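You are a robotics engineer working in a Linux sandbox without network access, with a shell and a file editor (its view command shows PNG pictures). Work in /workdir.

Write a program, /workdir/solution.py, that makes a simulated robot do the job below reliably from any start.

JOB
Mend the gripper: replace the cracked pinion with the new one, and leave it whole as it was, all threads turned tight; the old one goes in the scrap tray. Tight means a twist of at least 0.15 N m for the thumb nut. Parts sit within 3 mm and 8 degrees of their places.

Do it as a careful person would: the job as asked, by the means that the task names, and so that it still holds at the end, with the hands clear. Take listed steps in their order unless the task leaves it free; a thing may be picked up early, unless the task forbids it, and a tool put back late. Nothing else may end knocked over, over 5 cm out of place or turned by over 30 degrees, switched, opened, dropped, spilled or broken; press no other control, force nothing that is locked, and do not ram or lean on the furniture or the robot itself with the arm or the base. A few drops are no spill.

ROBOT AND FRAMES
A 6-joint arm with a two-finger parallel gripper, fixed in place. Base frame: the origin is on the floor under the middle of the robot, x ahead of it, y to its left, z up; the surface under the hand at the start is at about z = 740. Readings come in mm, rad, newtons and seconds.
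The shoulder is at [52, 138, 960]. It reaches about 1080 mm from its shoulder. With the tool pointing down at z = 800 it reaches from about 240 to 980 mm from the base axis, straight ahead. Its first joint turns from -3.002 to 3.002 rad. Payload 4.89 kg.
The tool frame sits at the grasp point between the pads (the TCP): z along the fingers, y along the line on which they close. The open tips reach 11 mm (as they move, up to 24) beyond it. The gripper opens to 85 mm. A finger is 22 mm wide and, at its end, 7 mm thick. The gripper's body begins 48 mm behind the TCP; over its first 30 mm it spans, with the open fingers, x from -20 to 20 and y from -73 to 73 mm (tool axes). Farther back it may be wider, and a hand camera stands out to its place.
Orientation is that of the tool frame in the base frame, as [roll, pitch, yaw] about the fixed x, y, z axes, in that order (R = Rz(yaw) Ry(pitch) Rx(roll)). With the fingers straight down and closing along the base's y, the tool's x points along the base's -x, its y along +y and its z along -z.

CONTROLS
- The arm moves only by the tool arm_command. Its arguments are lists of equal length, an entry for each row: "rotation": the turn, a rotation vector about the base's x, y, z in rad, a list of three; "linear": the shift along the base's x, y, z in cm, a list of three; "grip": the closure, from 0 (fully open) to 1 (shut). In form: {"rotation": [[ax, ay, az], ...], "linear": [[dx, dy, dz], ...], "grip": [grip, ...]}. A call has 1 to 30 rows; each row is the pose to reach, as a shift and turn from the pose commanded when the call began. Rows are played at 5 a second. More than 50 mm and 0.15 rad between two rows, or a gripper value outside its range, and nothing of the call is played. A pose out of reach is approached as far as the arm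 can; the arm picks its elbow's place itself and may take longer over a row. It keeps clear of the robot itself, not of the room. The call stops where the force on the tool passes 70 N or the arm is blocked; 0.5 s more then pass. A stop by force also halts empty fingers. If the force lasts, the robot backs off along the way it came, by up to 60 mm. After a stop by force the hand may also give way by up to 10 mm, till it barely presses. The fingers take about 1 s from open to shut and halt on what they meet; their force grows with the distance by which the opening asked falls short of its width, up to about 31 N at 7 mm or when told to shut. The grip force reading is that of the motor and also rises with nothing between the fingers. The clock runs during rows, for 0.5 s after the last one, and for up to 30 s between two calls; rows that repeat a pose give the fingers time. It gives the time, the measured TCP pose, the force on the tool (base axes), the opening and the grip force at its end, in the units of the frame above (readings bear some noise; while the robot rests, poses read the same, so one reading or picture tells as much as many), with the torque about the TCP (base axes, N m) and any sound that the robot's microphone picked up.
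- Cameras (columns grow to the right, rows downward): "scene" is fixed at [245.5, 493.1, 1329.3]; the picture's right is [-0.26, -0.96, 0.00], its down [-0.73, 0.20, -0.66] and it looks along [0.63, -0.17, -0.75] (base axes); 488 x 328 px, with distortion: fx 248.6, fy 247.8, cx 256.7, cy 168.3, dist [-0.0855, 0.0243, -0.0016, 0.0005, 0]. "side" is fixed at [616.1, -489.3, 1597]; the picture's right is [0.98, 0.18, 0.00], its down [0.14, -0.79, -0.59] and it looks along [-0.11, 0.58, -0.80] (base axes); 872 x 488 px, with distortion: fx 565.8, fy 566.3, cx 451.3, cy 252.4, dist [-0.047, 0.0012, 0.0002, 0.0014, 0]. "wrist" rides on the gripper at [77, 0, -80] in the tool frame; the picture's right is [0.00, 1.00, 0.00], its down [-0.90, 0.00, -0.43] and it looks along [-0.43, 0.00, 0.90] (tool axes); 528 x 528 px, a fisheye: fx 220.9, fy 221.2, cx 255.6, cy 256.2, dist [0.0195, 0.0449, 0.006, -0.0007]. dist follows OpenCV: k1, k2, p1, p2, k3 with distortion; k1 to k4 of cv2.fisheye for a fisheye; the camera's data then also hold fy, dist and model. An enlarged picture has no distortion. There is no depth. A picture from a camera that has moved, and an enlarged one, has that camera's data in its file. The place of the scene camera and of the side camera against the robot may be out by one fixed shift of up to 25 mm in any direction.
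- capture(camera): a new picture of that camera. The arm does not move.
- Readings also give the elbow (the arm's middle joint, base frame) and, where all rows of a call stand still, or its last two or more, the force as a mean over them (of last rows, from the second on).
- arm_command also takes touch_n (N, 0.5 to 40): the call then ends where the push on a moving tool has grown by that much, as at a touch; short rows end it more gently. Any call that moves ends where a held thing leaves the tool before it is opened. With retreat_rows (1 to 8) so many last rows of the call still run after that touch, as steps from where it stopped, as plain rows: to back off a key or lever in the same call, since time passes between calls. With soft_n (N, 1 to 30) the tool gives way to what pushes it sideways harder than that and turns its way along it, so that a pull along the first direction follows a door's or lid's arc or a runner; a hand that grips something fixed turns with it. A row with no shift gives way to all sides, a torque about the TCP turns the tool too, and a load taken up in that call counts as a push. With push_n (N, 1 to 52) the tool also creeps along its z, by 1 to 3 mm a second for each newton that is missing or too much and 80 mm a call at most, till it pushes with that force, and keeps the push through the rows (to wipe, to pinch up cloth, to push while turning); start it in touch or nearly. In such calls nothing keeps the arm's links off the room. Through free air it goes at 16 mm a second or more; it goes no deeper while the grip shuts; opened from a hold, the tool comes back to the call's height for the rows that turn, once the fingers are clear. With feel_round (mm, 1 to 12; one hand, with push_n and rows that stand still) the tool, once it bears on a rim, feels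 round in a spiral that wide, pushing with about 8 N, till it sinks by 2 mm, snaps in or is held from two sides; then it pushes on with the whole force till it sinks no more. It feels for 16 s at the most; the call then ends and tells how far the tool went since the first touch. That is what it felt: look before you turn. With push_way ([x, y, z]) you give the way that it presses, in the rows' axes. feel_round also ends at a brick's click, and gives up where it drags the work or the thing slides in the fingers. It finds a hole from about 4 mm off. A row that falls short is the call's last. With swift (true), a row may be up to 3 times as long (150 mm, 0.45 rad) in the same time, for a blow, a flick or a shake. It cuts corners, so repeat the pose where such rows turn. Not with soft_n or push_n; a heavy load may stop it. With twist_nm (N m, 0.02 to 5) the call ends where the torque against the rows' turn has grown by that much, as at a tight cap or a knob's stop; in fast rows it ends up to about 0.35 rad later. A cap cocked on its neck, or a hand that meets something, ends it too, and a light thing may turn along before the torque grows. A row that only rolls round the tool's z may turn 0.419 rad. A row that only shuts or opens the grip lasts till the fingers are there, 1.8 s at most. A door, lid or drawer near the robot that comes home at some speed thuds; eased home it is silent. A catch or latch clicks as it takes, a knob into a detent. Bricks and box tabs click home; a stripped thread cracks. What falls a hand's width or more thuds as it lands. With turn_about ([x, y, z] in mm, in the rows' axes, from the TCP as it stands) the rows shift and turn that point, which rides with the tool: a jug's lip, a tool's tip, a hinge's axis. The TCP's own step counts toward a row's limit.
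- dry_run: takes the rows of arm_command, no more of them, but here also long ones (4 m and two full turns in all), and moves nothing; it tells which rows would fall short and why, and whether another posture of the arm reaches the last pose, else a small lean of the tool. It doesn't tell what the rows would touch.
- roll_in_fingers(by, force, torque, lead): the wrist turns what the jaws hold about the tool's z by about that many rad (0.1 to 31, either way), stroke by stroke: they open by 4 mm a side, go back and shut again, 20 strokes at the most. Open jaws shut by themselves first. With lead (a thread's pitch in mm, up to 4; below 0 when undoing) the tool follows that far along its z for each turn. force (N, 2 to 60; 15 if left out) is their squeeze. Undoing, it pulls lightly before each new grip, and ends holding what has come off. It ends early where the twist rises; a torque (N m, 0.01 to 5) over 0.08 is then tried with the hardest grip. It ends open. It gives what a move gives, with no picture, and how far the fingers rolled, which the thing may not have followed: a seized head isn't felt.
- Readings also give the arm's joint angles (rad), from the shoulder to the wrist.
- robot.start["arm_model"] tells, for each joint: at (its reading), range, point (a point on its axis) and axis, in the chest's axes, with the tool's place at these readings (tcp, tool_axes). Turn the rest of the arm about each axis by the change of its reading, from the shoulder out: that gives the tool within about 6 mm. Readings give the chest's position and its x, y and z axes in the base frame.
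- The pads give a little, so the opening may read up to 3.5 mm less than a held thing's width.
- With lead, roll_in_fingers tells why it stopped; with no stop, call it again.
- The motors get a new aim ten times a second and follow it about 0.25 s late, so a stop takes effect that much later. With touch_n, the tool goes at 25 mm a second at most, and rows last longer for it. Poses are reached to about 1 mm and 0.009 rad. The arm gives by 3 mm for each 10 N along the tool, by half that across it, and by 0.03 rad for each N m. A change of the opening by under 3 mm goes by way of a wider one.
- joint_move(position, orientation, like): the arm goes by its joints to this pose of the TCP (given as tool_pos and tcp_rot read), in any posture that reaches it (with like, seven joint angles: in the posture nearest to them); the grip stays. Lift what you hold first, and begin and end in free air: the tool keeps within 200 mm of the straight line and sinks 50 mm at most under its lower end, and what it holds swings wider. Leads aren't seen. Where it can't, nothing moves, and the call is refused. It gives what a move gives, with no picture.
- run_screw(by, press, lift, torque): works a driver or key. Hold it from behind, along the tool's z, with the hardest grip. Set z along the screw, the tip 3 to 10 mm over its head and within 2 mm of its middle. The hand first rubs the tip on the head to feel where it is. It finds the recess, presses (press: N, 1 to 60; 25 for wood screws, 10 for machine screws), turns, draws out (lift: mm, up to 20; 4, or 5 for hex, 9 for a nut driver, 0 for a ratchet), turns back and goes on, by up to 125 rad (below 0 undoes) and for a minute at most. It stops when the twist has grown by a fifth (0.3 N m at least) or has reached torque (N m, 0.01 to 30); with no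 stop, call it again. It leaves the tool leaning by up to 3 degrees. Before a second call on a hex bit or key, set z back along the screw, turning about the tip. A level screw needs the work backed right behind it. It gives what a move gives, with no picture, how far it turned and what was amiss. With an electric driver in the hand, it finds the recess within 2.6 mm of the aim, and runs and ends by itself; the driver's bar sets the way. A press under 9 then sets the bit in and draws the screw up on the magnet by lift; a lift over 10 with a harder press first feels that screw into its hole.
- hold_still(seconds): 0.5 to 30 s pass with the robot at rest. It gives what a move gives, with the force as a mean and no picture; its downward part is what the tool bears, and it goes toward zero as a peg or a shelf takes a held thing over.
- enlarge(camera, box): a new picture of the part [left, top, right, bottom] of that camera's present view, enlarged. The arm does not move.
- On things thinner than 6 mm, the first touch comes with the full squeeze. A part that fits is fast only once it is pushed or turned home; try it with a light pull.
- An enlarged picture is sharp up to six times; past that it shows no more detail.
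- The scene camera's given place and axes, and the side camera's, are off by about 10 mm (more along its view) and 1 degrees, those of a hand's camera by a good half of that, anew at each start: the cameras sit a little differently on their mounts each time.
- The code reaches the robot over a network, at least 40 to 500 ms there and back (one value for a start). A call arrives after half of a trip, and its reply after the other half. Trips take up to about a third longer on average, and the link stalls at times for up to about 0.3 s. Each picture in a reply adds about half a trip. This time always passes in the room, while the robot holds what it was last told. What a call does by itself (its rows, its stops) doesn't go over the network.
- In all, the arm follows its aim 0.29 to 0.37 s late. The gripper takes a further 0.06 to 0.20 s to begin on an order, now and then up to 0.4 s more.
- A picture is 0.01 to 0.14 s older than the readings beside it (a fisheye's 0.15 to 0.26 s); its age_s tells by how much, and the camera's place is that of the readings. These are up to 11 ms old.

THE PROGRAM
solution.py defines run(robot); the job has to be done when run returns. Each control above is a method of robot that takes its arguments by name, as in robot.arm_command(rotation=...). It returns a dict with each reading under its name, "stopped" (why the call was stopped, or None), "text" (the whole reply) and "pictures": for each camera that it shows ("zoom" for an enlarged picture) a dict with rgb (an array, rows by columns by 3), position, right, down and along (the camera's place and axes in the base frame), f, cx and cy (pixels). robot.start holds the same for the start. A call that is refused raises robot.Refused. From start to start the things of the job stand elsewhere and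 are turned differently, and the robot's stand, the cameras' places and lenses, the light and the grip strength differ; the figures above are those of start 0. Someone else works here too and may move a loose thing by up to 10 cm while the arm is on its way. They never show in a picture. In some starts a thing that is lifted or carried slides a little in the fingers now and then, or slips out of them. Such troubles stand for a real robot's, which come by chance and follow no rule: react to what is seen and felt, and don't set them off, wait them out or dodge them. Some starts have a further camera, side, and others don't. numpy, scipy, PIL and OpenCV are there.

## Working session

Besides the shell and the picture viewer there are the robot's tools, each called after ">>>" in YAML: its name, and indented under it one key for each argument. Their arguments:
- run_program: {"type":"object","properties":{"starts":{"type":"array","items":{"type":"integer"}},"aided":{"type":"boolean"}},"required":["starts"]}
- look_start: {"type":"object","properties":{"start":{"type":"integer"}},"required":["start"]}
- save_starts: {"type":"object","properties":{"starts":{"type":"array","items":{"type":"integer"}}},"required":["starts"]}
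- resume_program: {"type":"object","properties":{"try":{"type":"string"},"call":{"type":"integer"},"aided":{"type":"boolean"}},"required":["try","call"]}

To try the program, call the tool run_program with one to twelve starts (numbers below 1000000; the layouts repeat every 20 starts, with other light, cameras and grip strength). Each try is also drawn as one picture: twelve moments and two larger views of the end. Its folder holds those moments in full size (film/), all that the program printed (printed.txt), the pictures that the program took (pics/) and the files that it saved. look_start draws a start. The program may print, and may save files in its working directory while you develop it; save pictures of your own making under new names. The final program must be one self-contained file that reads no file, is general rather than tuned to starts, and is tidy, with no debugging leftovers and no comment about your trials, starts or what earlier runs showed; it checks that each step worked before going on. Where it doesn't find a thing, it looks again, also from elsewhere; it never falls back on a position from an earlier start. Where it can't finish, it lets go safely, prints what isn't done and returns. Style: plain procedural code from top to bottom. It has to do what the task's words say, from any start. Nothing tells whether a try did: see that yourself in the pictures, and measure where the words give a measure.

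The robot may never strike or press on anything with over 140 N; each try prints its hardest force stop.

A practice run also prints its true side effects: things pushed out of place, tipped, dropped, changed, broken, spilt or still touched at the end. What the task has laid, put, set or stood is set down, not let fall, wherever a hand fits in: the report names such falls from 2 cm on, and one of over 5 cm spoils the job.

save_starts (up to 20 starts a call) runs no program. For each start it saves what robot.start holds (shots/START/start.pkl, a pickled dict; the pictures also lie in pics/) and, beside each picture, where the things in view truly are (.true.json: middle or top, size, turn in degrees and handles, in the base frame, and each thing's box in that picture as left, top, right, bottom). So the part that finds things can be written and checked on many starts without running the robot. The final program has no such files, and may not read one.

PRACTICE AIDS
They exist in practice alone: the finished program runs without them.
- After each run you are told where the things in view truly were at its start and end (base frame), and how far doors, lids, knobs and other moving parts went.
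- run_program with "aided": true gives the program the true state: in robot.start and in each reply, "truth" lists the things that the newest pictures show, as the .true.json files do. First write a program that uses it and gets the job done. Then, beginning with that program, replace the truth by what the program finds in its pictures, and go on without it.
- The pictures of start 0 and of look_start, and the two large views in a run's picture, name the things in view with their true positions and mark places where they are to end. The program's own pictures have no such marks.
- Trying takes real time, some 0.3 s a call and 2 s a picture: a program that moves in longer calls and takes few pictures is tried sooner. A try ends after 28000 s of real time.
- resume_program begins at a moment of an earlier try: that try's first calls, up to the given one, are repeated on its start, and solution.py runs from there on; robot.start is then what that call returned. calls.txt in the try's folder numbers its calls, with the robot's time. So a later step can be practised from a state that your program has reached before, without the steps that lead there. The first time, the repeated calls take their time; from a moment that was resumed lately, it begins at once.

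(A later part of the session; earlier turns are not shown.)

>>> run_program:
  starts: [112,113,114,115,116,117,118,119,120,121,122,123]

```text
start 112: the program ran to its end; ended at 882 s after 541 calls; force stops 0; side effects: none; picture: runs/038_start112/film.png
truly, at the start (base frame, mm): gripper jaw middle [552.0, 227.0, 815.0], turned -45.0 degrees; gripper jaw middle [594.0, 212.0, 815.0], turned 135.0 degrees; new pinion middle [405.0, 274.0, 752.0], turned 146.0 degrees; bearing bridge middle [573.0, 219.0, 832.0], turned -45.0 degrees; thumb nut middle [536.0, 182.0, 835.0], turned -45.0 degrees; thumb nut middle [610.0, 256.0, 835.0], turned -45.0 degrees; cracked pinion middle [573.0, 219.0, 797.0], turned -45.0 degrees; scrap top [820.0, -28.0, 744.0], turned -48.0 degrees
truly, at the end (base frame, mm): gripper jaw middle [552.0, 227.0, 815.0], turned -45.0 degrees; gripper jaw middle [594.0, 212.0, 815.0], turned 135.0 degrees; new pinion middle [572.0, 219.0, 797.0], turned 135.0 degrees; bearing bridge middle [572.0, 219.0, 832.0], turned -45.0 degrees; thumb nut middle [536.0, 182.0, 835.0], turned -160.0 degrees; thumb nut middle [610.0, 256.0, 835.0], turned 78.0 degrees; cracked pinion middle [821.0, -30.0, 756.0], turned 0.0 degrees; scrap top [820.0, -28.0, 744.0], turned -48.0 degrees; scrap tray middle [820.0, -28.0, 755.0], turned -48.0 degrees; leaflet middle [882.0, 383.0, 873.0], turned -32.0 degrees
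Trying again, as the far thumb nut slipped out of the fingers.
Done: the new pinion is in, both nuts are tight and the cracked pinion lies in the tray.

start 113: the program ran to its end; ended at 1010 s after 542 calls; force stops 0; side effects: none; picture: runs/038_start113/film.png
truly, at the start (base frame, mm): gripper jaw middle [552.0, 227.0, 815.0], turned -45.0 degrees; gripper jaw middle [594.0, 212.0, 815.0], turned 135.0 degrees; new pinion middle [477.0, 334.0, 752.0], turned -176.0 degrees; bearing bridge middle [573.0, 219.0, 832.0], turned -45.0 degrees; thumb nut middle [536.0, 182.0, 835.0], turned -45.0 degrees; thumb nut middle [610.0, 256.0, 835.0], turned -45.0 degrees; cracked pinion middle [573.0, 219.0, 797.0], turned -45.0 degrees; scrap top [820.0, -28.0, 744.0], turned -48.0 degrees; scrap tray middle [820.0, -28.0, 755.0], turned -48.0 degrees
truly, at the end (base frame, mm): gripper jaw middle [552.0, 227.0, 815.0], turned -45.0 degrees; gripper jaw middle [594.0, 212.0, 815.0], turned 135.0 degrees; new pinion middle [573.0, 219.0, 797.0], turned -135.0 degrees; bearing bridge middle [573.0, 219.0, 832.0], turned -45.0 degrees; thumb nut middle [536.0, 182.0, 835.0], turned -159.0 degrees; thumb nut middle [610.0, 256.0, 835.0], turned -157.0 degrees; cracked pinion middle [822.0, -28.0, 756.0], turned -5.0 degrees; scrap top [820.0, -28.0, 744.0], turned -48.0 degrees; scrap tray middle [820.0, -28.0, 755.0], turned -48.0 degrees
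Done: the new pinion is in, both nuts are tight and the cracked pinion lies in the tray.

start 114: the program ran to its end; ended at 896 s after 527 calls; force stops 0; side effects: none; picture: runs/038_start114/film.png
truly, at the start (base frame, mm): gripper jaw middle [481.0, 156.0, 815.0], turned -45.0 degrees; gripper jaw middle [523.0, 141.0, 815.0], turned 135.0 degrees; new pinion middle [308.0, 147.0, 752.0], turned -93.0 degrees; bearing bridge middle [502.0, 148.0, 832.0], turned -45.0 degrees; thumb nut middle [465.0, 112.0, 835.0], turned -45.0 degrees; thumb nut middle [539.0, 185.0, 835.0], turned -45.0 degrees; cracked pinion middle [502.0, 148.0, 797.0], turned -45.0 degrees; scrap top [750.0, -99.0, 744.0], turned -48.0 degrees
truly, at the end (base frame, mm): gripper jaw middle [481.0, 156.0, 815.0], turned -45.0 degrees; gripper jaw middle [523.0, 141.0, 815.0], turned 135.0 degrees; new pinion middle [502.0, 149.0, 797.0], turned -135.0 degrees; bearing bridge middle [502.0, 149.0, 832.0], turned -45.0 degrees; thumb nut middle [465.0, 112.0, 835.0], turned -160.0 degrees; thumb nut middle [539.0, 185.0, 835.0], turned -159.0 degrees; cracked pinion middle [751.0, -99.0, 756.0], turned 0.0 degrees; scrap top [750.0, -99.0, 744.0], turned -48.0 degrees; scrap tray middle [750.0, -99.0, 755.0], turned -48.0 degrees
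Done: the new pinion is in, both nuts are tight and the cracked pinion lies in the tray.

start 115: the program ran to its end; ended at 1042 s after 553 calls; force stops 0; side effects: none; picture: runs/038_start115/film.png
truly, at the start (base frame, mm): gripper jaw middle [623.0, 226.0, 815.0], turned -45.0 degrees; gripper jaw middle [664.0, 212.0, 815.0], turned 135.0 degrees; new pinion middle [541.0, 382.0, 752.0], turned -56.0 degrees; bearing bridge middle [644.0, 219.0, 832.0], turned -45.0 degrees; thumb nut middle [607.0, 182.0, 835.0], turned -45.0 degrees; thumb nut middle [680.0, 256.0, 835.0], turned -45.0 degrees; cracked pinion middle [644.0, 219.0, 797.0], turned -45.0 degrees; scrap top [891.0, -28.0, 744.0], turned -48.0 degrees
truly, at the end (base frame, mm): gripper jaw middle [623.0, 226.0, 815.0], turned -45.0 degrees; gripper jaw middle [664.0, 212.0, 815.0], turned 135.0 degrees; new pinion middle [644.0, 219.0, 797.0], turned -45.0 degrees; bearing bridge middle [644.0, 219.0, 832.0], turned -45.0 degrees; thumb nut middle [607.0, 182.0, 835.0], turned -157.0 degrees; thumb nut middle [680.0, 256.0, 835.0], turned -157.0 degrees; cracked pinion middle [892.0, -30.0, 756.0], turned 0.0 degrees; scrap top [891.0, -28.0, 744.0], turned -48.0 degrees; scrap tray middle [891.0, -28.0, 755.0], turned -48.0 degrees
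Done: the new pinion is in, both nuts are tight and the cracked pinion lies in the tray.

start 116: the program ran to its end; ended at 963 s after 550 calls; force stops 0; side effects: none; picture: runs/038_start116/film.png
truly, at the start (base frame, mm): gripper jaw middle [587.0, 120.0, 815.0], turned -45.0 degrees; gripper jaw middle [629.0, 106.0, 815.0], turned 135.0 degrees; new pinion middle [636.0, 286.0, 752.0], turned 67.0 degrees; bearing bridge middle [608.0, 113.0, 832.0], turned -45.0 degrees; thumb nut middle [571.0, 76.0, 835.0], turned -45.0 degrees; thumb nut middle [645.0, 150.0, 835.0], turned -45.0 degrees; cracked pinion middle [608.0, 113.0, 797.0], turned -45.0 degrees; scrap top [856.0, -134.0, 744.0], turned -48.0 degrees
truly, at the end (base frame, mm): gripper jaw middle [587.0, 120.0, 815.0], turned -45.0 degrees; gripper jaw middle [629.0, 106.0, 815.0], turned 135.0 degrees; new pinion middle [608.0, 113.0, 797.0], turned 45.0 degrees; bearing bridge middle [608.0, 114.0, 832.0], turned -45.0 degrees; thumb nut middle [571.0, 76.0, 835.0], turned -159.0 degrees; thumb nut middle [645.0, 150.0, 835.0], turned -161.0 degrees; cracked pinion middle [856.0, -135.0, 756.0], turned 0.0 degrees; scrap top [856.0, -134.0, 744.0], turned -48.0 degrees; scrap tray middle [856.0, -134.0, 755.0], turned -48.0 degrees; leaflet middle [923.0, 241.0, 873.0], turned -53.0 degrees
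Done: the new pinion is in, both nuts are tight and the cracked pinion lies in the tray.

start 117: the program ran to its end; ended at 941 s after 569 calls; force stops 0; side effects: none; picture: runs/038_start117/film.png
truly, at the start (base frame, mm): gripper jaw middle [587.0, 262.0, 815.0], turned -45.0 degrees; gripper jaw middle [629.0, 247.0, 815.0], turned 135.0 degrees; new pinion middle [545.0, 105.0, 752.0], turned -82.0 degrees; bearing bridge middle [608.0, 254.0, 832.0], turned -45.0 degrees; thumb nut middle [571.0, 218.0, 835.0], turned -45.0 degrees; thumb nut middle [645.0, 291.0, 835.0], turned -45.0 degrees; cracked pinion middle [608.0, 254.0, 797.0], turned -45.0 degrees; scrap top [856.0, 7.0, 744.0], turned -48.0 degrees
truly, at the end (base frame, mm): gripper jaw middle [587.0, 262.0, 815.0], turned -45.0 degrees; gripper jaw middle [629.0, 247.0, 815.0], turned 135.0 degrees; new pinion middle [608.0, 254.0, 797.0], turned -45.0 degrees; bearing bridge middle [609.0, 254.0, 832.0], turned -45.0 degrees; thumb nut middle [571.0, 218.0, 835.0], turned -162.0 degrees; thumb nut middle [645.0, 291.0, 835.0], turned -162.0 degrees; cracked pinion middle [857.0, 5.0, 756.0], turned 0.0 degrees; scrap top [856.0, 7.0, 744.0], turned -48.0 degrees; scrap tray middle [856.0, 7.0, 755.0], turned -48.0 degrees
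Done: the new pinion is in, both nuts are tight and the cracked pinion lies in the tray.

start 118: the program ran to its end; ended at 882 s after 561 calls; force stops 0; side effects: none; picture: runs/038_start118/film.png
truly, at the start (base frame, mm): gripper jaw middle [623.0, 297.0, 815.0], turned -45.0 degrees; gripper jaw middle [664.0, 282.0, 815.0], turned 135.0 degrees; new pinion middle [556.0, 401.0, 752.0], turned 85.0 degrees; bearing bridge middle [644.0, 290.0, 832.0], turned -45.0 degrees; thumb nut middle [607.0, 253.0, 835.0], turned -45.0 degrees; thumb nut middle [680.0, 327.0, 835.0], turned -45.0 degrees; cracked pinion middle [644.0, 290.0, 797.0], turned -45.0 degrees; scrap top [891.0, 42.0, 744.0], turned -48.0 degrees; leaflet middle [797.0, 492.0, 873.0], turned -47.0 degrees
truly, at the end (base frame, mm): gripper jaw middle [623.0, 297.0, 815.0], turned -45.0 degrees; gripper jaw middle [664.0, 282.0, 815.0], turned 135.0 degrees; new pinion middle [643.0, 290.0, 797.0], turned 135.0 degrees; bearing bridge middle [643.0, 290.0, 832.0], turned -45.0 degrees; thumb nut middle [607.0, 253.0, 835.0], turned -159.0 degrees; thumb nut middle [680.0, 327.0, 835.0], turned -159.0 degrees; cracked pinion middle [891.0, 42.0, 756.0], turned 0.0 degrees; scrap top [891.0, 42.0, 744.0], turned -48.0 degrees; scrap tray middle [891.0, 42.0, 755.0], turned -48.0 degrees
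Trying again, as the spacer bush is not between the fingers.
Done: the new pinion is in, both nuts are tight and the cracked pinion lies in the tray.

start 119: the program ran to its end; ended at 998 s after 569 calls; force stops 0; side effects: none; picture: runs/038_start119/film.png
truly, at the start (base frame, mm): gripper jaw middle [517.0, 262.0, 815.0], turned -45.0 degrees; gripper jaw middle [558.0, 247.0, 815.0], turned 135.0 degrees; new pinion middle [407.0, 345.0, 752.0], turned -39.0 degrees; bearing bridge middle [537.0, 254.0, 832.0], turned -45.0 degrees; thumb nut middle [501.0, 218.0, 835.0], turned -45.0 degrees; thumb nut middle [574.0, 291.0, 835.0], turned -45.0 degrees; cracked pinion middle [537.0, 254.0, 797.0], turned -45.0 degrees; scrap top [785.0, 7.0, 744.0], turned -48.0 degrees; scrap tray middle [785.0, 7.0, 755.0], turned -48.0 degrees
truly, at the end (base frame, mm): gripper jaw middle [517.0, 262.0, 815.0], turned -45.0 degrees; gripper jaw middle [558.0, 247.0, 815.0], turned 135.0 degrees; new pinion middle [538.0, 254.0, 797.0], turned -44.0 degrees; bearing bridge middle [538.0, 254.0, 832.0], turned -45.0 degrees; thumb nut middle [501.0, 218.0, 835.0], turned -160.0 degrees; thumb nut middle [574.0, 291.0, 835.0], turned -161.0 degrees; cracked pinion middle [786.0, 6.0, 756.0], turned 0.0 degrees; scrap top [785.0, 7.0, 744.0], turned -48.0 degrees; scrap tray middle [785.0, 7.0, 755.0], turned -48.0 degrees; leaflet middle [823.0, 345.0, 873.0], turned -34.0 degrees
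Done: the new pinion is in, both nuts are tight and the cracked pinion lies in the tray.

start 120: the program ran to its end; ended at 1046 s after 589 calls; force stops 0; side effects: none; picture: runs/038_start120/film.png
truly, at the start (base frame, mm): gripper jaw middle [552.0, 156.0, 815.0], turned -45.0 degrees; gripper jaw middle [594.0, 141.0, 815.0], turned 135.0 degrees; new pinion middle [323.0, 320.0, 752.0], turned -69.0 degrees; bearing bridge middle [573.0, 148.0, 832.0], turned -45.0 degrees; thumb nut middle [536.0, 112.0, 835.0], turned -45.0 degrees; thumb nut middle [610.0, 185.0, 835.0], turned -45.0 degrees; cracked pinion middle [573.0, 148.0, 797.0], turned -45.0 degrees; scrap top [820.0, -99.0, 744.0], turned -48.0 degrees
truly, at the end (base frame, mm): gripper jaw middle [552.0, 156.0, 815.0], turned -45.0 degrees; gripper jaw middle [594.0, 141.0, 815.0], turned 135.0 degrees; new pinion middle [573.0, 148.0, 797.0], turned -45.0 degrees; bearing bridge middle [573.0, 148.0, 832.0], turned -45.0 degrees; thumb nut middle [536.0, 112.0, 835.0], turned -159.0 degrees; thumb nut middle [610.0, 185.0, 835.0], turned -159.0 degrees; cracked pinion middle [820.0, -99.0, 756.0], turned 0.0 degrees; scrap top [820.0, -99.0, 744.0], turned -48.0 degrees; scrap tray middle [820.0, -99.0, 755.0], turned -48.0 degrees
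Trying again, as the bearing bridge is not between the fingers.
Done: the new pinion is in, both nuts are tight and the cracked pinion lies in the tray.

start 121: the program ran to its end; ended at 1008 s after 544 calls; force stops 0; side effects: none; picture: runs/038_start121/film.png
truly, at the start (base frame, mm): gripper jaw middle [517.0, 262.0, 815.0], turned -45.0 degrees; gripper jaw middle [558.0, 247.0, 815.0], turned 135.0 degrees; new pinion middle [484.0, 447.0, 752.0], turned -109.0 degrees; bearing bridge middle [537.0, 255.0, 832.0], turned -45.0 degrees; thumb nut middle [501.0, 218.0, 835.0], turned -45.0 degrees; thumb nut middle [574.0, 291.0, 835.0], turned -45.0 degrees; cracked pinion middle [537.0, 255.0, 797.0], turned -45.0 degrees; scrap top [785.0, 7.0, 744.0], turned -48.0 degrees
truly, at the end (base frame, mm): gripper jaw middle [517.0, 262.0, 815.0], turned -45.0 degrees; gripper jaw middle [558.0, 247.0, 815.0], turned 135.0 degrees; new pinion middle [537.0, 255.0, 797.0], turned -134.0 degrees; bearing bridge middle [537.0, 254.0, 832.0], turned -45.0 degrees; thumb nut middle [501.0, 218.0, 835.0], turned -154.0 degrees; thumb nut middle [574.0, 291.0, 835.0], turned -160.0 degrees; cracked pinion middle [786.0, 6.0, 756.0], turned 0.0 degrees; scrap top [785.0, 7.0, 744.0], turned -48.0 degrees; scrap tray middle [785.0, 7.0, 755.0], turned -48.0 degrees; leaflet middle [755.0, 418.0, 873.0], turned -40.0 degrees
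Done: the new pinion is in, both nuts are tight and the cracked pinion lies in the tray.

start 122: the program ran to its end; ended at 883 s after 570 calls; force stops 0; side effects: none; picture: runs/038_start122/film.png
truly, at the start (base frame, mm): gripper jaw middle [623.0, 156.0, 815.0], turned -45.0 degrees; gripper jaw middle [664.0, 141.0, 815.0], turned 135.0 degrees; new pinion middle [416.0, 362.0, 752.0], turned -157.0 degrees; bearing bridge middle [643.0, 148.0, 832.0], turned -45.0 degrees; thumb nut middle [607.0, 112.0, 835.0], turned -45.0 degrees; thumb nut middle [680.0, 185.0, 835.0], turned -45.0 degrees; cracked pinion middle [643.0, 148.0, 797.0], turned -45.0 degrees; scrap top [891.0, -99.0, 744.0], turned -48.0 degrees
truly, at the end (base frame, mm): gripper jaw middle [623.0, 156.0, 815.0], turned -45.0 degrees; gripper jaw middle [664.0, 141.0, 815.0], turned 135.0 degrees; new pinion middle [643.0, 148.0, 797.0], turned -135.0 degrees; bearing bridge middle [643.0, 148.0, 832.0], turned -46.0 degrees; thumb nut middle [607.0, 112.0, 835.0], turned -180.0 degrees; thumb nut middle [680.0, 185.0, 835.0], turned -158.0 degrees; cracked pinion middle [892.0, -101.0, 756.0], turned 0.0 degrees; scrap top [891.0, -99.0, 744.0], turned -48.0 degrees; scrap tray middle [891.0, -99.0, 755.0], turned -48.0 degrees
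Done: the new pinion is in, both nuts are tight and the cracked pinion lies in the tray.

start 123: the program ran to its end; ended at 1025 s after 574 calls; force stops 0; side effects: none; picture: runs/038_start123/film.png
truly, at the start (base frame, mm): gripper jaw middle [658.0, 120.0, 815.0], turned -45.0 degrees; gripper jaw middle [700.0, 106.0, 815.0], turned 135.0 degrees; new pinion middle [386.0, 324.0, 752.0], turned 114.0 degrees; bearing bridge middle [679.0, 113.0, 832.0], turned -45.0 degrees; thumb nut middle [642.0, 76.0, 835.0], turned -45.0 degrees; thumb nut middle [716.0, 150.0, 835.0], turned -45.0 degrees; cracked pinion middle [679.0, 113.0, 797.0], turned -45.0 degrees; scrap top [926.0, -135.0, 744.0], turned -48.0 degrees
truly, at the end (base frame, mm): gripper jaw middle [658.0, 120.0, 815.0], turned -45.0 degrees; gripper jaw middle [700.0, 106.0, 815.0], turned 135.0 degrees; new pinion middle [679.0, 113.0, 797.0], turned 134.0 degrees; bearing bridge middle [678.0, 113.0, 832.0], turned -45.0 degrees; thumb nut middle [642.0, 76.0, 835.0], turned -155.0 degrees; thumb nut middle [716.0, 150.0, 835.0], turned -155.0 degrees; cracked pinion middle [926.0, -135.0, 756.0], turned 0.0 degrees; scrap top [926.0, -135.0, 744.0], turned -48.0 degrees; scrap tray middle [926.0, -135.0, 755.0], turned -48.0 degrees
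Trying again, as the spacer bush is not between the fingers.
Done: the new pinion is in, both nuts are tight and the cracked pinion lies in the tray.
```

```bash
cd /workdir; ls runs/038_start112; grep -n -i "roll" runs/038_start112/calls.txt | cut -c1-260; tail -42 runs/038_start112/calls.txt | cut -c1-200; grep -n -i "roll" runs/038_start122/calls.txt | cut -c1-260
```

```text
calls.txt
film
film.png
pics
printed.txt
solution.py
446:446 713.1 s roll_in_fingers
447:447 726.6 s roll_in_fingers
523:523 859.6 s roll_in_fingers
500 809.3 s arm_command
501 810.6 s arm_command
502 813.3 s arm_command
503 815.1 s arm_command
504 817.8 s arm_command
505 818.7 s arm_command
506 820.0 s arm_command
507 822.8 s arm_command
508 824.3 s arm_command
509 827.0 s arm_command
510 828.0 s arm_command
511 829.3 s arm_command
512 832.0 s arm_command
513 833.3 s arm_command
514 836.0 s arm_command
515 836.9 s arm_command
516 838.2 s arm_command
517 841.0 s arm_command
518 842.3 s arm_command
519 844.0 s arm_command
520 844.9 s arm_command
521 846.2 s arm_command
522 846.3 s enlarge
523 859.6 s roll_in_fingers
524 861.2 s arm_command
525 862.3 s arm_command
526 863.2 s arm_command
527 864.9 s arm_command
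528 865.0 s enlarge
529 868.1 s arm_command
530 869.4 s arm_command
531 869.5 s enlarge
532 871.3 s arm_command
533 874.8 s arm_command
534 874.9 s capture
535 876.1 s arm_command
536 877.8 s arm_command
537 877.9 s capture
538 878.0 s enlarge
539 879.0 s arm_command
540 880.5 s arm_command
541 882.0 s arm_command
468:468 721.0 s roll_in_fingers
552:552 861.7 s roll_in_fingers
```

View /workdir/runs/038_start112/film.png

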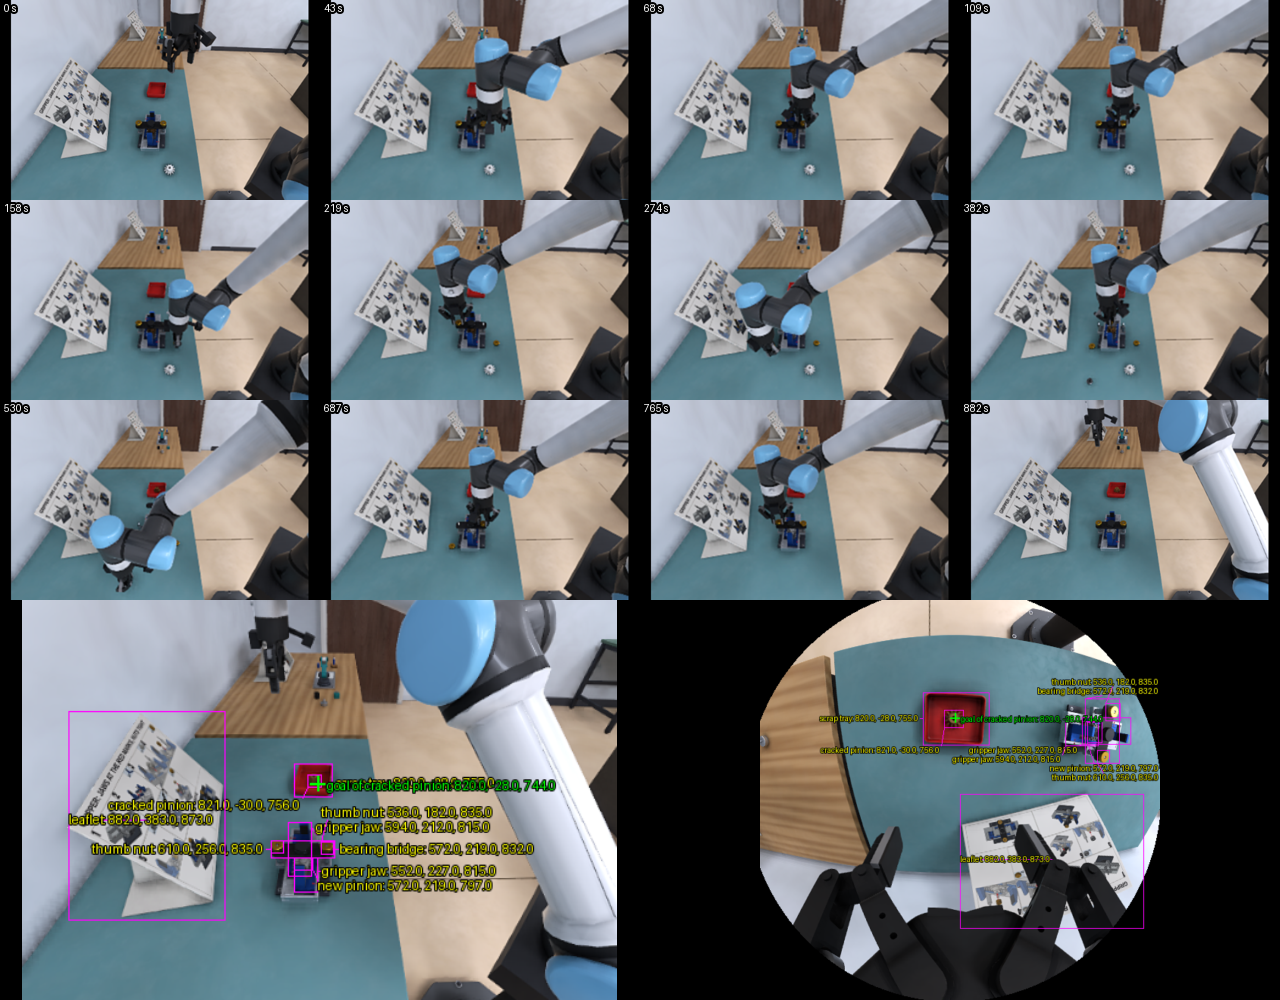

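>>> run_program:
  starts: [124,125,126,127,128,129,130,131,132,133,134,135]

```text
start 124: the program ran to its end; ended at 1028 s after 543 calls; force stops 0; side effects: none; picture: runs/039_start124/film.png
truly, at the start (base frame, mm): gripper jaw middle [729.0, 191.0, 815.0], turned -45.0 degrees; gripper jaw middle [770.0, 177.0, 815.0], turned 135.0 degrees; new pinion middle [706.0, 378.0, 752.0], turned -166.0 degrees; bearing bridge middle [750.0, 184.0, 832.0], turned -45.0 degrees; thumb nut middle [713.0, 147.0, 835.0], turned -45.0 degrees; thumb nut middle [786.0, 221.0, 835.0], turned -45.0 degrees; cracked pinion middle [750.0, 184.0, 797.0], turned -45.0 degrees; scrap top [997.0, -64.0, 744.0], turned -48.0 degrees
truly, at the end (base frame, mm): gripper jaw middle [729.0, 191.0, 815.0], turned -45.0 degrees; gripper jaw middle [770.0, 177.0, 815.0], turned 135.0 degrees; new pinion middle [749.0, 184.0, 797.0], turned -135.0 degrees; bearing bridge middle [750.0, 184.0, 832.0], turned -45.0 degrees; thumb nut middle [713.0, 147.0, 835.0], turned -157.0 degrees; thumb nut middle [786.0, 221.0, 835.0], turned -163.0 degrees; cracked pinion middle [973.0, -57.0, 756.0], turned -4.0 degrees; scrap top [997.0, -64.0, 744.0], turned -48.0 degrees; scrap tray middle [997.0, -64.0, 755.0], turned -48.0 degrees
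Done: the new pinion is in, both nuts are tight and the cracked pinion lies in the tray.

start 125: the program ran to its end; ended at 970 s after 551 calls; force stops 0; side effects: none; picture: runs/039_start125/film.png
truly, at the start (base frame, mm): gripper jaw middle [587.0, 120.0, 815.0], turned -45.0 degrees; gripper jaw middle [629.0, 106.0, 815.0], turned 135.0 degrees; new pinion middle [483.0, 241.0, 752.0], turned -6.0 degrees; bearing bridge middle [608.0, 113.0, 832.0], turned -45.0 degrees; thumb nut middle [571.0, 76.0, 835.0], turned -45.0 degrees; thumb nut middle [645.0, 150.0, 835.0], turned -45.0 degrees; cracked pinion middle [608.0, 113.0, 797.0], turned -45.0 degrees; scrap top [856.0, -134.0, 744.0], turned -48.0 degrees; leaflet middle [909.0, 303.0, 873.0], turned -60.0 degrees
truly, at the end (base frame, mm): gripper jaw middle [587.0, 120.0, 815.0], turned -45.0 degrees; gripper jaw middle [629.0, 106.0, 815.0], turned 135.0 degrees; new pinion middle [608.0, 113.0, 797.0], turned -45.0 degrees; bearing bridge middle [608.0, 113.0, 832.0], turned -45.0 degrees; thumb nut middle [571.0, 76.0, 835.0], turned -158.0 degrees; thumb nut middle [645.0, 150.0, 835.0], turned -160.0 degrees; cracked pinion middle [856.0, -135.0, 756.0], turned 0.0 degrees; scrap top [856.0, -134.0, 744.0], turned -48.0 degrees; scrap tray middle [856.0, -134.0, 755.0], turned -48.0 degrees; leaflet middle [909.0, 303.0, 873.0], turned -60.0 degrees
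Done: the new pinion is in, both nuts are tight and the cracked pinion lies in the tray.

start 126: the program ran to its end; ended at 1058 s after 546 calls; force stops 0; side effects: none; picture: runs/039_start126/film.png
truly, at the start (base frame, mm): gripper jaw middle [658.0, 120.0, 815.0], turned -45.0 degrees; gripper jaw middle [700.0, 106.0, 815.0], turned 135.0 degrees; new pinion middle [572.0, 357.0, 752.0], turned 92.0 degrees; bearing bridge middle [679.0, 113.0, 832.0], turned -45.0 degrees; thumb nut middle [642.0, 76.0, 835.0], turned -45.0 degrees; thumb nut middle [716.0, 150.0, 835.0], turned -45.0 degrees; cracked pinion middle [679.0, 113.0, 797.0], turned -45.0 degrees; scrap top [926.0, -135.0, 744.0], turned -48.0 degrees
truly, at the end (base frame, mm): gripper jaw middle [658.0, 120.0, 815.0], turned -45.0 degrees; gripper jaw middle [700.0, 106.0, 815.0], turned 135.0 degrees; new pinion middle [679.0, 113.0, 797.0], turned 135.0 degrees; bearing bridge middle [678.0, 113.0, 832.0], turned -45.0 degrees; thumb nut middle [642.0, 76.0, 835.0], turned -159.0 degrees; thumb nut middle [716.0, 150.0, 835.0], turned -158.0 degrees; cracked pinion middle [928.0, -135.0, 756.0], turned 0.0 degrees; scrap top [926.0, -135.0, 744.0], turned -48.0 degrees; scrap tray middle [926.0, -135.0, 755.0], turned -48.0 degrees; leaflet middle [934.0, 212.0, 873.0], turned -63.0 degrees
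Done: the new pinion is in, both nuts are tight and the cracked pinion lies in the tray.

start 127: the program ran to its end; ended at 889 s after 562 calls; force stops 0; side effects: none; picture: runs/039_start127/film.png
truly, at the start (base frame, mm): gripper jaw middle [481.0, 226.0, 815.0], turned -45.0 degrees; gripper jaw middle [523.0, 212.0, 815.0], turned 135.0 degrees; new pinion middle [359.0, 393.0, 752.0], turned 44.0 degrees; bearing bridge middle [502.0, 219.0, 832.0], turned -45.0 degrees; thumb nut middle [465.0, 182.0, 835.0], turned -45.0 degrees; thumb nut middle [539.0, 256.0, 835.0], turned -45.0 degrees; cracked pinion middle [502.0, 219.0, 797.0], turned -45.0 degrees; scrap top [750.0, -28.0, 744.0], turned -48.0 degrees; scrap tray middle [750.0, -28.0, 755.0], turned -48.0 degrees
truly, at the end (base frame, mm): gripper jaw middle [481.0, 226.0, 815.0], turned -45.0 degrees; gripper jaw middle [523.0, 212.0, 815.0], turned 135.0 degrees; new pinion middle [502.0, 219.0, 797.0], turned 45.0 degrees; bearing bridge middle [502.0, 219.0, 832.0], turned -45.0 degrees; thumb nut middle [465.0, 182.0, 835.0], turned -160.0 degrees; thumb nut middle [539.0, 256.0, 835.0], turned -158.0 degrees; cracked pinion middle [749.0, -29.0, 756.0], turned 0.0 degrees; scrap top [750.0, -28.0, 744.0], turned -48.0 degrees; scrap tray middle [750.0, -28.0, 755.0], turned -48.0 degrees
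Trying again, as the new pinion is not between the fingers.
Done: the new pinion is in, both nuts are tight and the cracked pinion lies in the tray.

start 128: the program ran to its end; ended at 969 s after 578 calls; force stops 0; side effects: none; picture: runs/039_start128/film.png
truly, at the start (base frame, mm): gripper jaw middle [658.0, 191.0, 815.0], turned -45.0 degrees; gripper jaw middle [700.0, 176.0, 815.0], turned 135.0 degrees; new pinion middle [588.0, 328.0, 752.0], turned 129.0 degrees; bearing bridge middle [679.0, 184.0, 832.0], turned -45.0 degrees; thumb nut middle [642.0, 147.0, 835.0], turned -45.0 degrees; thumb nut middle [716.0, 220.0, 835.0], turned -45.0 degrees; cracked pinion middle [679.0, 184.0, 797.0], turned -45.0 degrees; scrap top [926.0, -64.0, 744.0], turned -48.0 degrees
truly, at the end (base frame, mm): gripper jaw middle [658.0, 191.0, 815.0], turned -45.0 degrees; gripper jaw middle [700.0, 176.0, 815.0], turned 135.0 degrees; new pinion middle [679.0, 183.0, 797.0], turned 135.0 degrees; bearing bridge middle [679.0, 184.0, 832.0], turned -45.0 degrees; thumb nut middle [642.0, 147.0, 835.0], turned -155.0 degrees; thumb nut middle [716.0, 220.0, 835.0], turned -155.0 degrees; cracked pinion middle [928.0, -65.0, 756.0], turned 0.0 degrees; scrap top [926.0, -64.0, 744.0], turned -48.0 degrees; scrap tray middle [926.0, -64.0, 755.0], turned -48.0 degrees
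Trying again, as the new pinion is not between the fingers.
Done: the new pinion is in, both nuts are tight and the cracked pinion lies in the tray.

start 129: the program ran to its end; ended at 1084 s after 570 calls; force stops 0; side effects: none; picture: runs/039_start129/film.png
truly, at the start (base frame, mm): gripper jaw middle [517.0, 120.0, 815.0], turned -45.0 degrees; gripper jaw middle [558.0, 106.0, 815.0], turned 135.0 degrees; new pinion middle [294.0, 365.0, 752.0], turned 48.0 degrees; bearing bridge middle [537.0, 113.0, 832.0], turned -45.0 degrees; thumb nut middle [501.0, 76.0, 835.0], turned -45.0 degrees; thumb nut middle [574.0, 150.0, 835.0], turned -45.0 degrees; cracked pinion middle [537.0, 113.0, 797.0], turned -45.0 degrees; scrap top [785.0, -134.0, 744.0], turned -48.0 degrees; leaflet middle [748.0, 247.0, 873.0], turned -59.0 degrees
truly, at the end (base frame, mm): gripper jaw middle [517.0, 120.0, 815.0], turned -45.0 degrees; gripper jaw middle [558.0, 106.0, 815.0], turned 135.0 degrees; new pinion middle [537.0, 113.0, 797.0], turned 45.0 degrees; bearing bridge middle [538.0, 113.0, 832.0], turned -45.0 degrees; thumb nut middle [501.0, 76.0, 835.0], turned -163.0 degrees; thumb nut middle [574.0, 150.0, 835.0], turned -160.0 degrees; cracked pinion middle [786.0, -135.0, 756.0], turned 0.0 degrees; scrap top [785.0, -134.0, 744.0], turned -48.0 degrees; scrap tray middle [785.0, -134.0, 755.0], turned -48.0 degrees; leaflet middle [748.0, 247.0, 873.0], turned -59.0 degrees
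Trying again, as the new pinion is not between the fingers.
Done: the new pinion is in, both nuts are tight and the cracked pinion lies in the tray.

start 130: the program ran to its end; ended at 922 s after 566 calls; force stops 0; side effects: none; picture: runs/039_start130/film.png
truly, at the start (base frame, mm): gripper jaw middle [623.0, 156.0, 815.0], turned -45.0 degrees; gripper jaw middle [664.0, 141.0, 815.0], turned 135.0 degrees; new pinion middle [451.0, 224.0, 752.0], turned 21.0 degrees; bearing bridge middle [643.0, 148.0, 832.0], turned -45.0 degrees; thumb nut middle [607.0, 112.0, 835.0], turned -45.0 degrees; thumb nut middle [680.0, 185.0, 835.0], turned -45.0 degrees; cracked pinion middle [643.0, 148.0, 797.0], turned -45.0 degrees; scrap top [891.0, -99.0, 744.0], turned -48.0 degrees; scrap tray middle [891.0, -99.0, 755.0], turned -48.0 degrees
truly, at the end (base frame, mm): gripper jaw middle [623.0, 156.0, 815.0], turned -45.0 degrees; gripper jaw middle [664.0, 141.0, 815.0], turned 135.0 degrees; new pinion middle [643.0, 148.0, 797.0], turned 45.0 degrees; bearing bridge middle [643.0, 149.0, 832.0], turned -45.0 degrees; thumb nut middle [607.0, 112.0, 835.0], turned -162.0 degrees; thumb nut middle [680.0, 185.0, 835.0], turned -160.0 degrees; cracked pinion middle [890.0, -100.0, 756.0], turned 0.0 degrees; scrap top [891.0, -99.0, 744.0], turned -48.0 degrees; scrap tray middle [891.0, -99.0, 755.0], turned -48.0 degrees; leaflet middle [918.0, 268.0, 873.0], turned -53.0 degrees
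Done: the new pinion is in, both nuts are tight and the cracked pinion lies in the tray.

start 131: the program ran to its end; ended at 834 s after 547 calls; force stops 0; side effects: none; picture: runs/039_start131/film.png
truly, at the start (base frame, mm): gripper jaw middle [587.0, 262.0, 815.0], turned -45.0 degrees; gripper jaw middle [629.0, 247.0, 815.0], turned 135.0 degrees; new pinion middle [392.0, 393.0, 752.0], turned -33.0 degrees; bearing bridge middle [608.0, 255.0, 832.0], turned -45.0 degrees; thumb nut middle [571.0, 218.0, 835.0], turned -45.0 degrees; thumb nut middle [645.0, 291.0, 835.0], turned -45.0 degrees; cracked pinion middle [608.0, 255.0, 797.0], turned -45.0 degrees; scrap top [856.0, 7.0, 744.0], turned -48.0 degrees; scrap tray middle [856.0, 7.0, 755.0], turned -48.0 degrees
truly, at the end (base frame, mm): gripper jaw middle [587.0, 262.0, 815.0], turned -45.0 degrees; gripper jaw middle [629.0, 247.0, 815.0], turned 135.0 degrees; new pinion middle [608.0, 254.0, 797.0], turned -45.0 degrees; bearing bridge middle [608.0, 254.0, 832.0], turned -45.0 degrees; thumb nut middle [571.0, 218.0, 835.0], turned -157.0 degrees; thumb nut middle [645.0, 291.0, 835.0], turned -159.0 degrees; cracked pinion middle [856.0, 7.0, 756.0], turned 0.0 degrees; scrap top [856.0, 7.0, 744.0], turned -48.0 degrees; scrap tray middle [856.0, 7.0, 755.0], turned -48.0 degrees; leaflet middle [860.0, 372.0, 873.0], turned -30.0 degrees
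Done: the new pinion is in, both nuts are tight and the cracked pinion lies in the tray.

start 132: the program ran to its end; ended at 938 s after 589 calls; force stops 0; side effects: none; picture: runs/039_start132/film.png
truly, at the start (base frame, mm): gripper jaw middle [552.0, 226.0, 815.0], turned -45.0 degrees; gripper jaw middle [594.0, 212.0, 815.0], turned 135.0 degrees; new pinion middle [405.0, 274.0, 752.0], turned 146.0 degrees; bearing bridge middle [573.0, 219.0, 832.0], turned -45.0 degrees; thumb nut middle [536.0, 182.0, 835.0], turned -45.0 degrees; thumb nut middle [610.0, 256.0, 835.0], turned -45.0 degrees; cracked pinion middle [573.0, 219.0, 797.0], turned -45.0 degrees; scrap top [820.0, -28.0, 744.0], turned -48.0 degrees
truly, at the end (base frame, mm): gripper jaw middle [552.0, 226.0, 815.0], turned -45.0 degrees; gripper jaw middle [594.0, 212.0, 815.0], turned 135.0 degrees; new pinion middle [573.0, 219.0, 797.0], turned 135.0 degrees; bearing bridge middle [572.0, 219.0, 832.0], turned -45.0 degrees; thumb nut middle [536.0, 182.0, 835.0], turned 66.0 degrees; thumb nut middle [610.0, 256.0, 835.0], turned -160.0 degrees; cracked pinion middle [821.0, -30.0, 756.0], turned 0.0 degrees; scrap top [820.0, -28.0, 744.0], turned -48.0 degrees; scrap tray middle [820.0, -28.0, 755.0], turned -48.0 degrees; leaflet middle [882.0, 383.0, 873.0], turned -32.0 degrees
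Trying again, as the new pinion is not between the fingers.
Done: the new pinion is in, both nuts are tight and the cracked pinion lies in the tray.

start 133: the program ran to its end; ended at 978 s after 606 calls; force stops 0; side effects: none; picture: runs/039_start133/film.png
truly, at the start (base frame, mm): gripper jaw middle [552.0, 227.0, 815.0], turned -45.0 degrees; gripper jaw middle [594.0, 212.0, 815.0], turned 135.0 degrees; new pinion middle [477.0, 334.0, 752.0], turned -176.0 degrees; bearing bridge middle [573.0, 219.0, 832.0], turned -45.0 degrees; thumb nut middle [536.0, 182.0, 835.0], turned -45.0 degrees; thumb nut middle [610.0, 256.0, 835.0], turned -45.0 degrees; cracked pinion middle [573.0, 219.0, 797.0], turned -45.0 degrees; scrap top [820.0, -28.0, 744.0], turned -48.0 degrees
truly, at the end (base frame, mm): gripper jaw middle [552.0, 227.0, 815.0], turned -45.0 degrees; gripper jaw middle [594.0, 212.0, 815.0], turned 135.0 degrees; new pinion middle [573.0, 219.0, 797.0], turned -135.0 degrees; bearing bridge middle [573.0, 219.0, 832.0], turned -45.0 degrees; thumb nut middle [536.0, 182.0, 835.0], turned -158.0 degrees; thumb nut middle [610.0, 256.0, 835.0], turned -158.0 degrees; cracked pinion middle [820.0, -29.0, 756.0], turned 0.0 degrees; scrap top [820.0, -28.0, 744.0], turned -48.0 degrees; scrap tray middle [820.0, -28.0, 755.0], turned -48.0 degrees
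Trying again, as the spacer bush slipped out of the fingers.
Trying again, as the bearing slipped out of the fingers.
Trying again, as the bearing is not between the fingers.
Done: the new pinion is in, both nuts are tight and the cracked pinion lies in the tray.

start 134: the program ran to its end; ended at 1019 s after 554 calls; force stops 0; side effects: none; picture: runs/039_start134/film.png
truly, at the start (base frame, mm): gripper jaw middle [481.0, 156.0, 815.0], turned -45.0 degrees; gripper jaw middle [523.0, 141.0, 815.0], turned 135.0 degrees; new pinion middle [308.0, 147.0, 752.0], turned -93.0 degrees; bearing bridge middle [502.0, 148.0, 832.0], turned -45.0 degrees; thumb nut middle [465.0, 112.0, 835.0], turned -45.0 degrees; thumb nut middle [539.0, 185.0, 835.0], turned -45.0 degrees; cracked pinion middle [502.0, 148.0, 797.0], turned -45.0 degrees; scrap top [750.0, -99.0, 744.0], turned -48.0 degrees
truly, at the end (base frame, mm): gripper jaw middle [481.0, 156.0, 815.0], turned -45.0 degrees; gripper jaw middle [523.0, 141.0, 815.0], turned 135.0 degrees; new pinion middle [502.0, 148.0, 797.0], turned -135.0 degrees; bearing bridge middle [502.0, 149.0, 832.0], turned -45.0 degrees; thumb nut middle [465.0, 112.0, 835.0], turned -157.0 degrees; thumb nut middle [539.0, 185.0, 835.0], turned -158.0 degrees; cracked pinion middle [750.0, -101.0, 756.0], turned 0.0 degrees; scrap top [750.0, -99.0, 744.0], turned -48.0 degrees; scrap tray middle [750.0, -99.0, 755.0], turned -48.0 degrees
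Done: the new pinion is in, both nuts are tight and the cracked pinion lies in the tray.

start 135: the program ran to its end; ended at 907 s after 542 calls; force stops 0; side effects: none; picture: runs/039_start135/film.png
truly, at the start (base frame, mm): gripper jaw middle [623.0, 226.0, 815.0], turned -45.0 degrees; gripper jaw middle [664.0, 212.0, 815.0], turned 135.0 degrees; new pinion middle [541.0, 382.0, 752.0], turned -56.0 degrees; bearing bridge middle [644.0, 219.0, 832.0], turned -45.0 degrees; thumb nut middle [607.0, 182.0, 835.0], turned -45.0 degrees; thumb nut middle [680.0, 256.0, 835.0], turned -45.0 degrees; cracked pinion middle [644.0, 219.0, 797.0], turned -45.0 degrees; scrap top [891.0, -28.0, 744.0], turned -48.0 degrees
truly, at the end (base frame, mm): gripper jaw middle [623.0, 226.0, 815.0], turned -45.0 degrees; gripper jaw middle [664.0, 212.0, 815.0], turned 135.0 degrees; new pinion middle [644.0, 219.0, 797.0], turned -45.0 degrees; bearing bridge middle [644.0, 219.0, 832.0], turned -45.0 degrees; thumb nut middle [607.0, 182.0, 835.0], turned -160.0 degrees; thumb nut middle [680.0, 256.0, 835.0], turned -160.0 degrees; cracked pinion middle [893.0, -30.0, 756.0], turned 0.0 degrees; scrap top [891.0, -28.0, 744.0], turned -48.0 degrees; scrap tray middle [891.0, -28.0, 755.0], turned -48.0 degrees
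Done: the new pinion is in, both nuts are tight and the cracked pinion lies in the tray.
```

```bash
cd /workdir
cmp solution.py final_037.py && cmp solution.py runs/039_start135/solution.py && cmp solution.py runs/037_start100/solution.py && echo "solution.py = the tested file"
echo "leftovers:"; grep -n -i -E "note\(|truth|pickle|open\(|import os|start [0-9]|trial|debug" solution.py; awk 'length>120' solution.py | wc -l
echo "printed lines over the 36 tries:"; cat runs/03[789]_*/printed.txt | sort | uniq -c | sort -rn
echo "tries with a slip:"; grep -l slipped runs/03[789]_*/printed.txt | wc -l
echo "roll calls per try:"; for d in runs/03[789]_*; do grep -c roll_in_fingers $d/calls.txt; done | sort | uniq -c
grep roll_in runs/039_start132/calls.txt
```

```text
solution.py = the tested file
leftovers:
0
printed lines over the 36 tries:
     36 Done: the new pinion is in, both nuts are tight and the cracked pinion lies in the tray.
      5 Trying again, as the new pinion is not between the fingers.
      4 Trying again, as the spacer bush is not between the fingers.
      3 Trying again, as the bearing bridge slipped out of the fingers.
      2 Trying again, as the spacer bush slipped out of the fingers.
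      2 Trying again, as the far thumb nut slipped out of the fingers.
      2 Trying again, as the bearing bridge is not between the fingers.
      1 Trying again, as the bearing slipped out of the fingers.
      1 Trying again, as the bearing is not between the fingers.
tries with a slip:
7
roll calls per try:
     26 2
      5 3
      5 4
493 773.6 s roll_in_fingers
571 915.7 s roll_in_fingers
```

View /workdir/runs/039_start133/film.png

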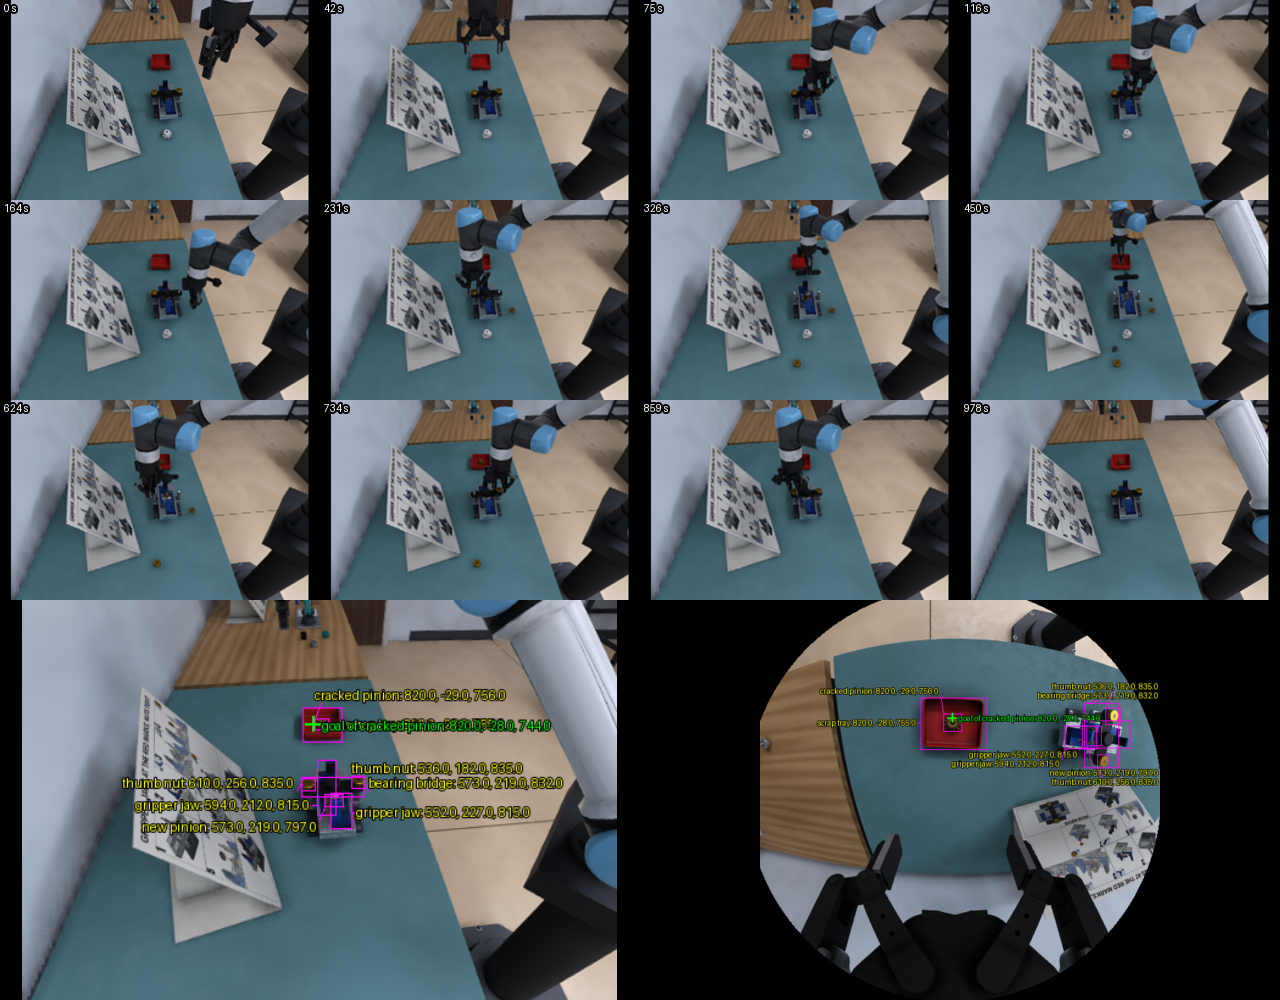

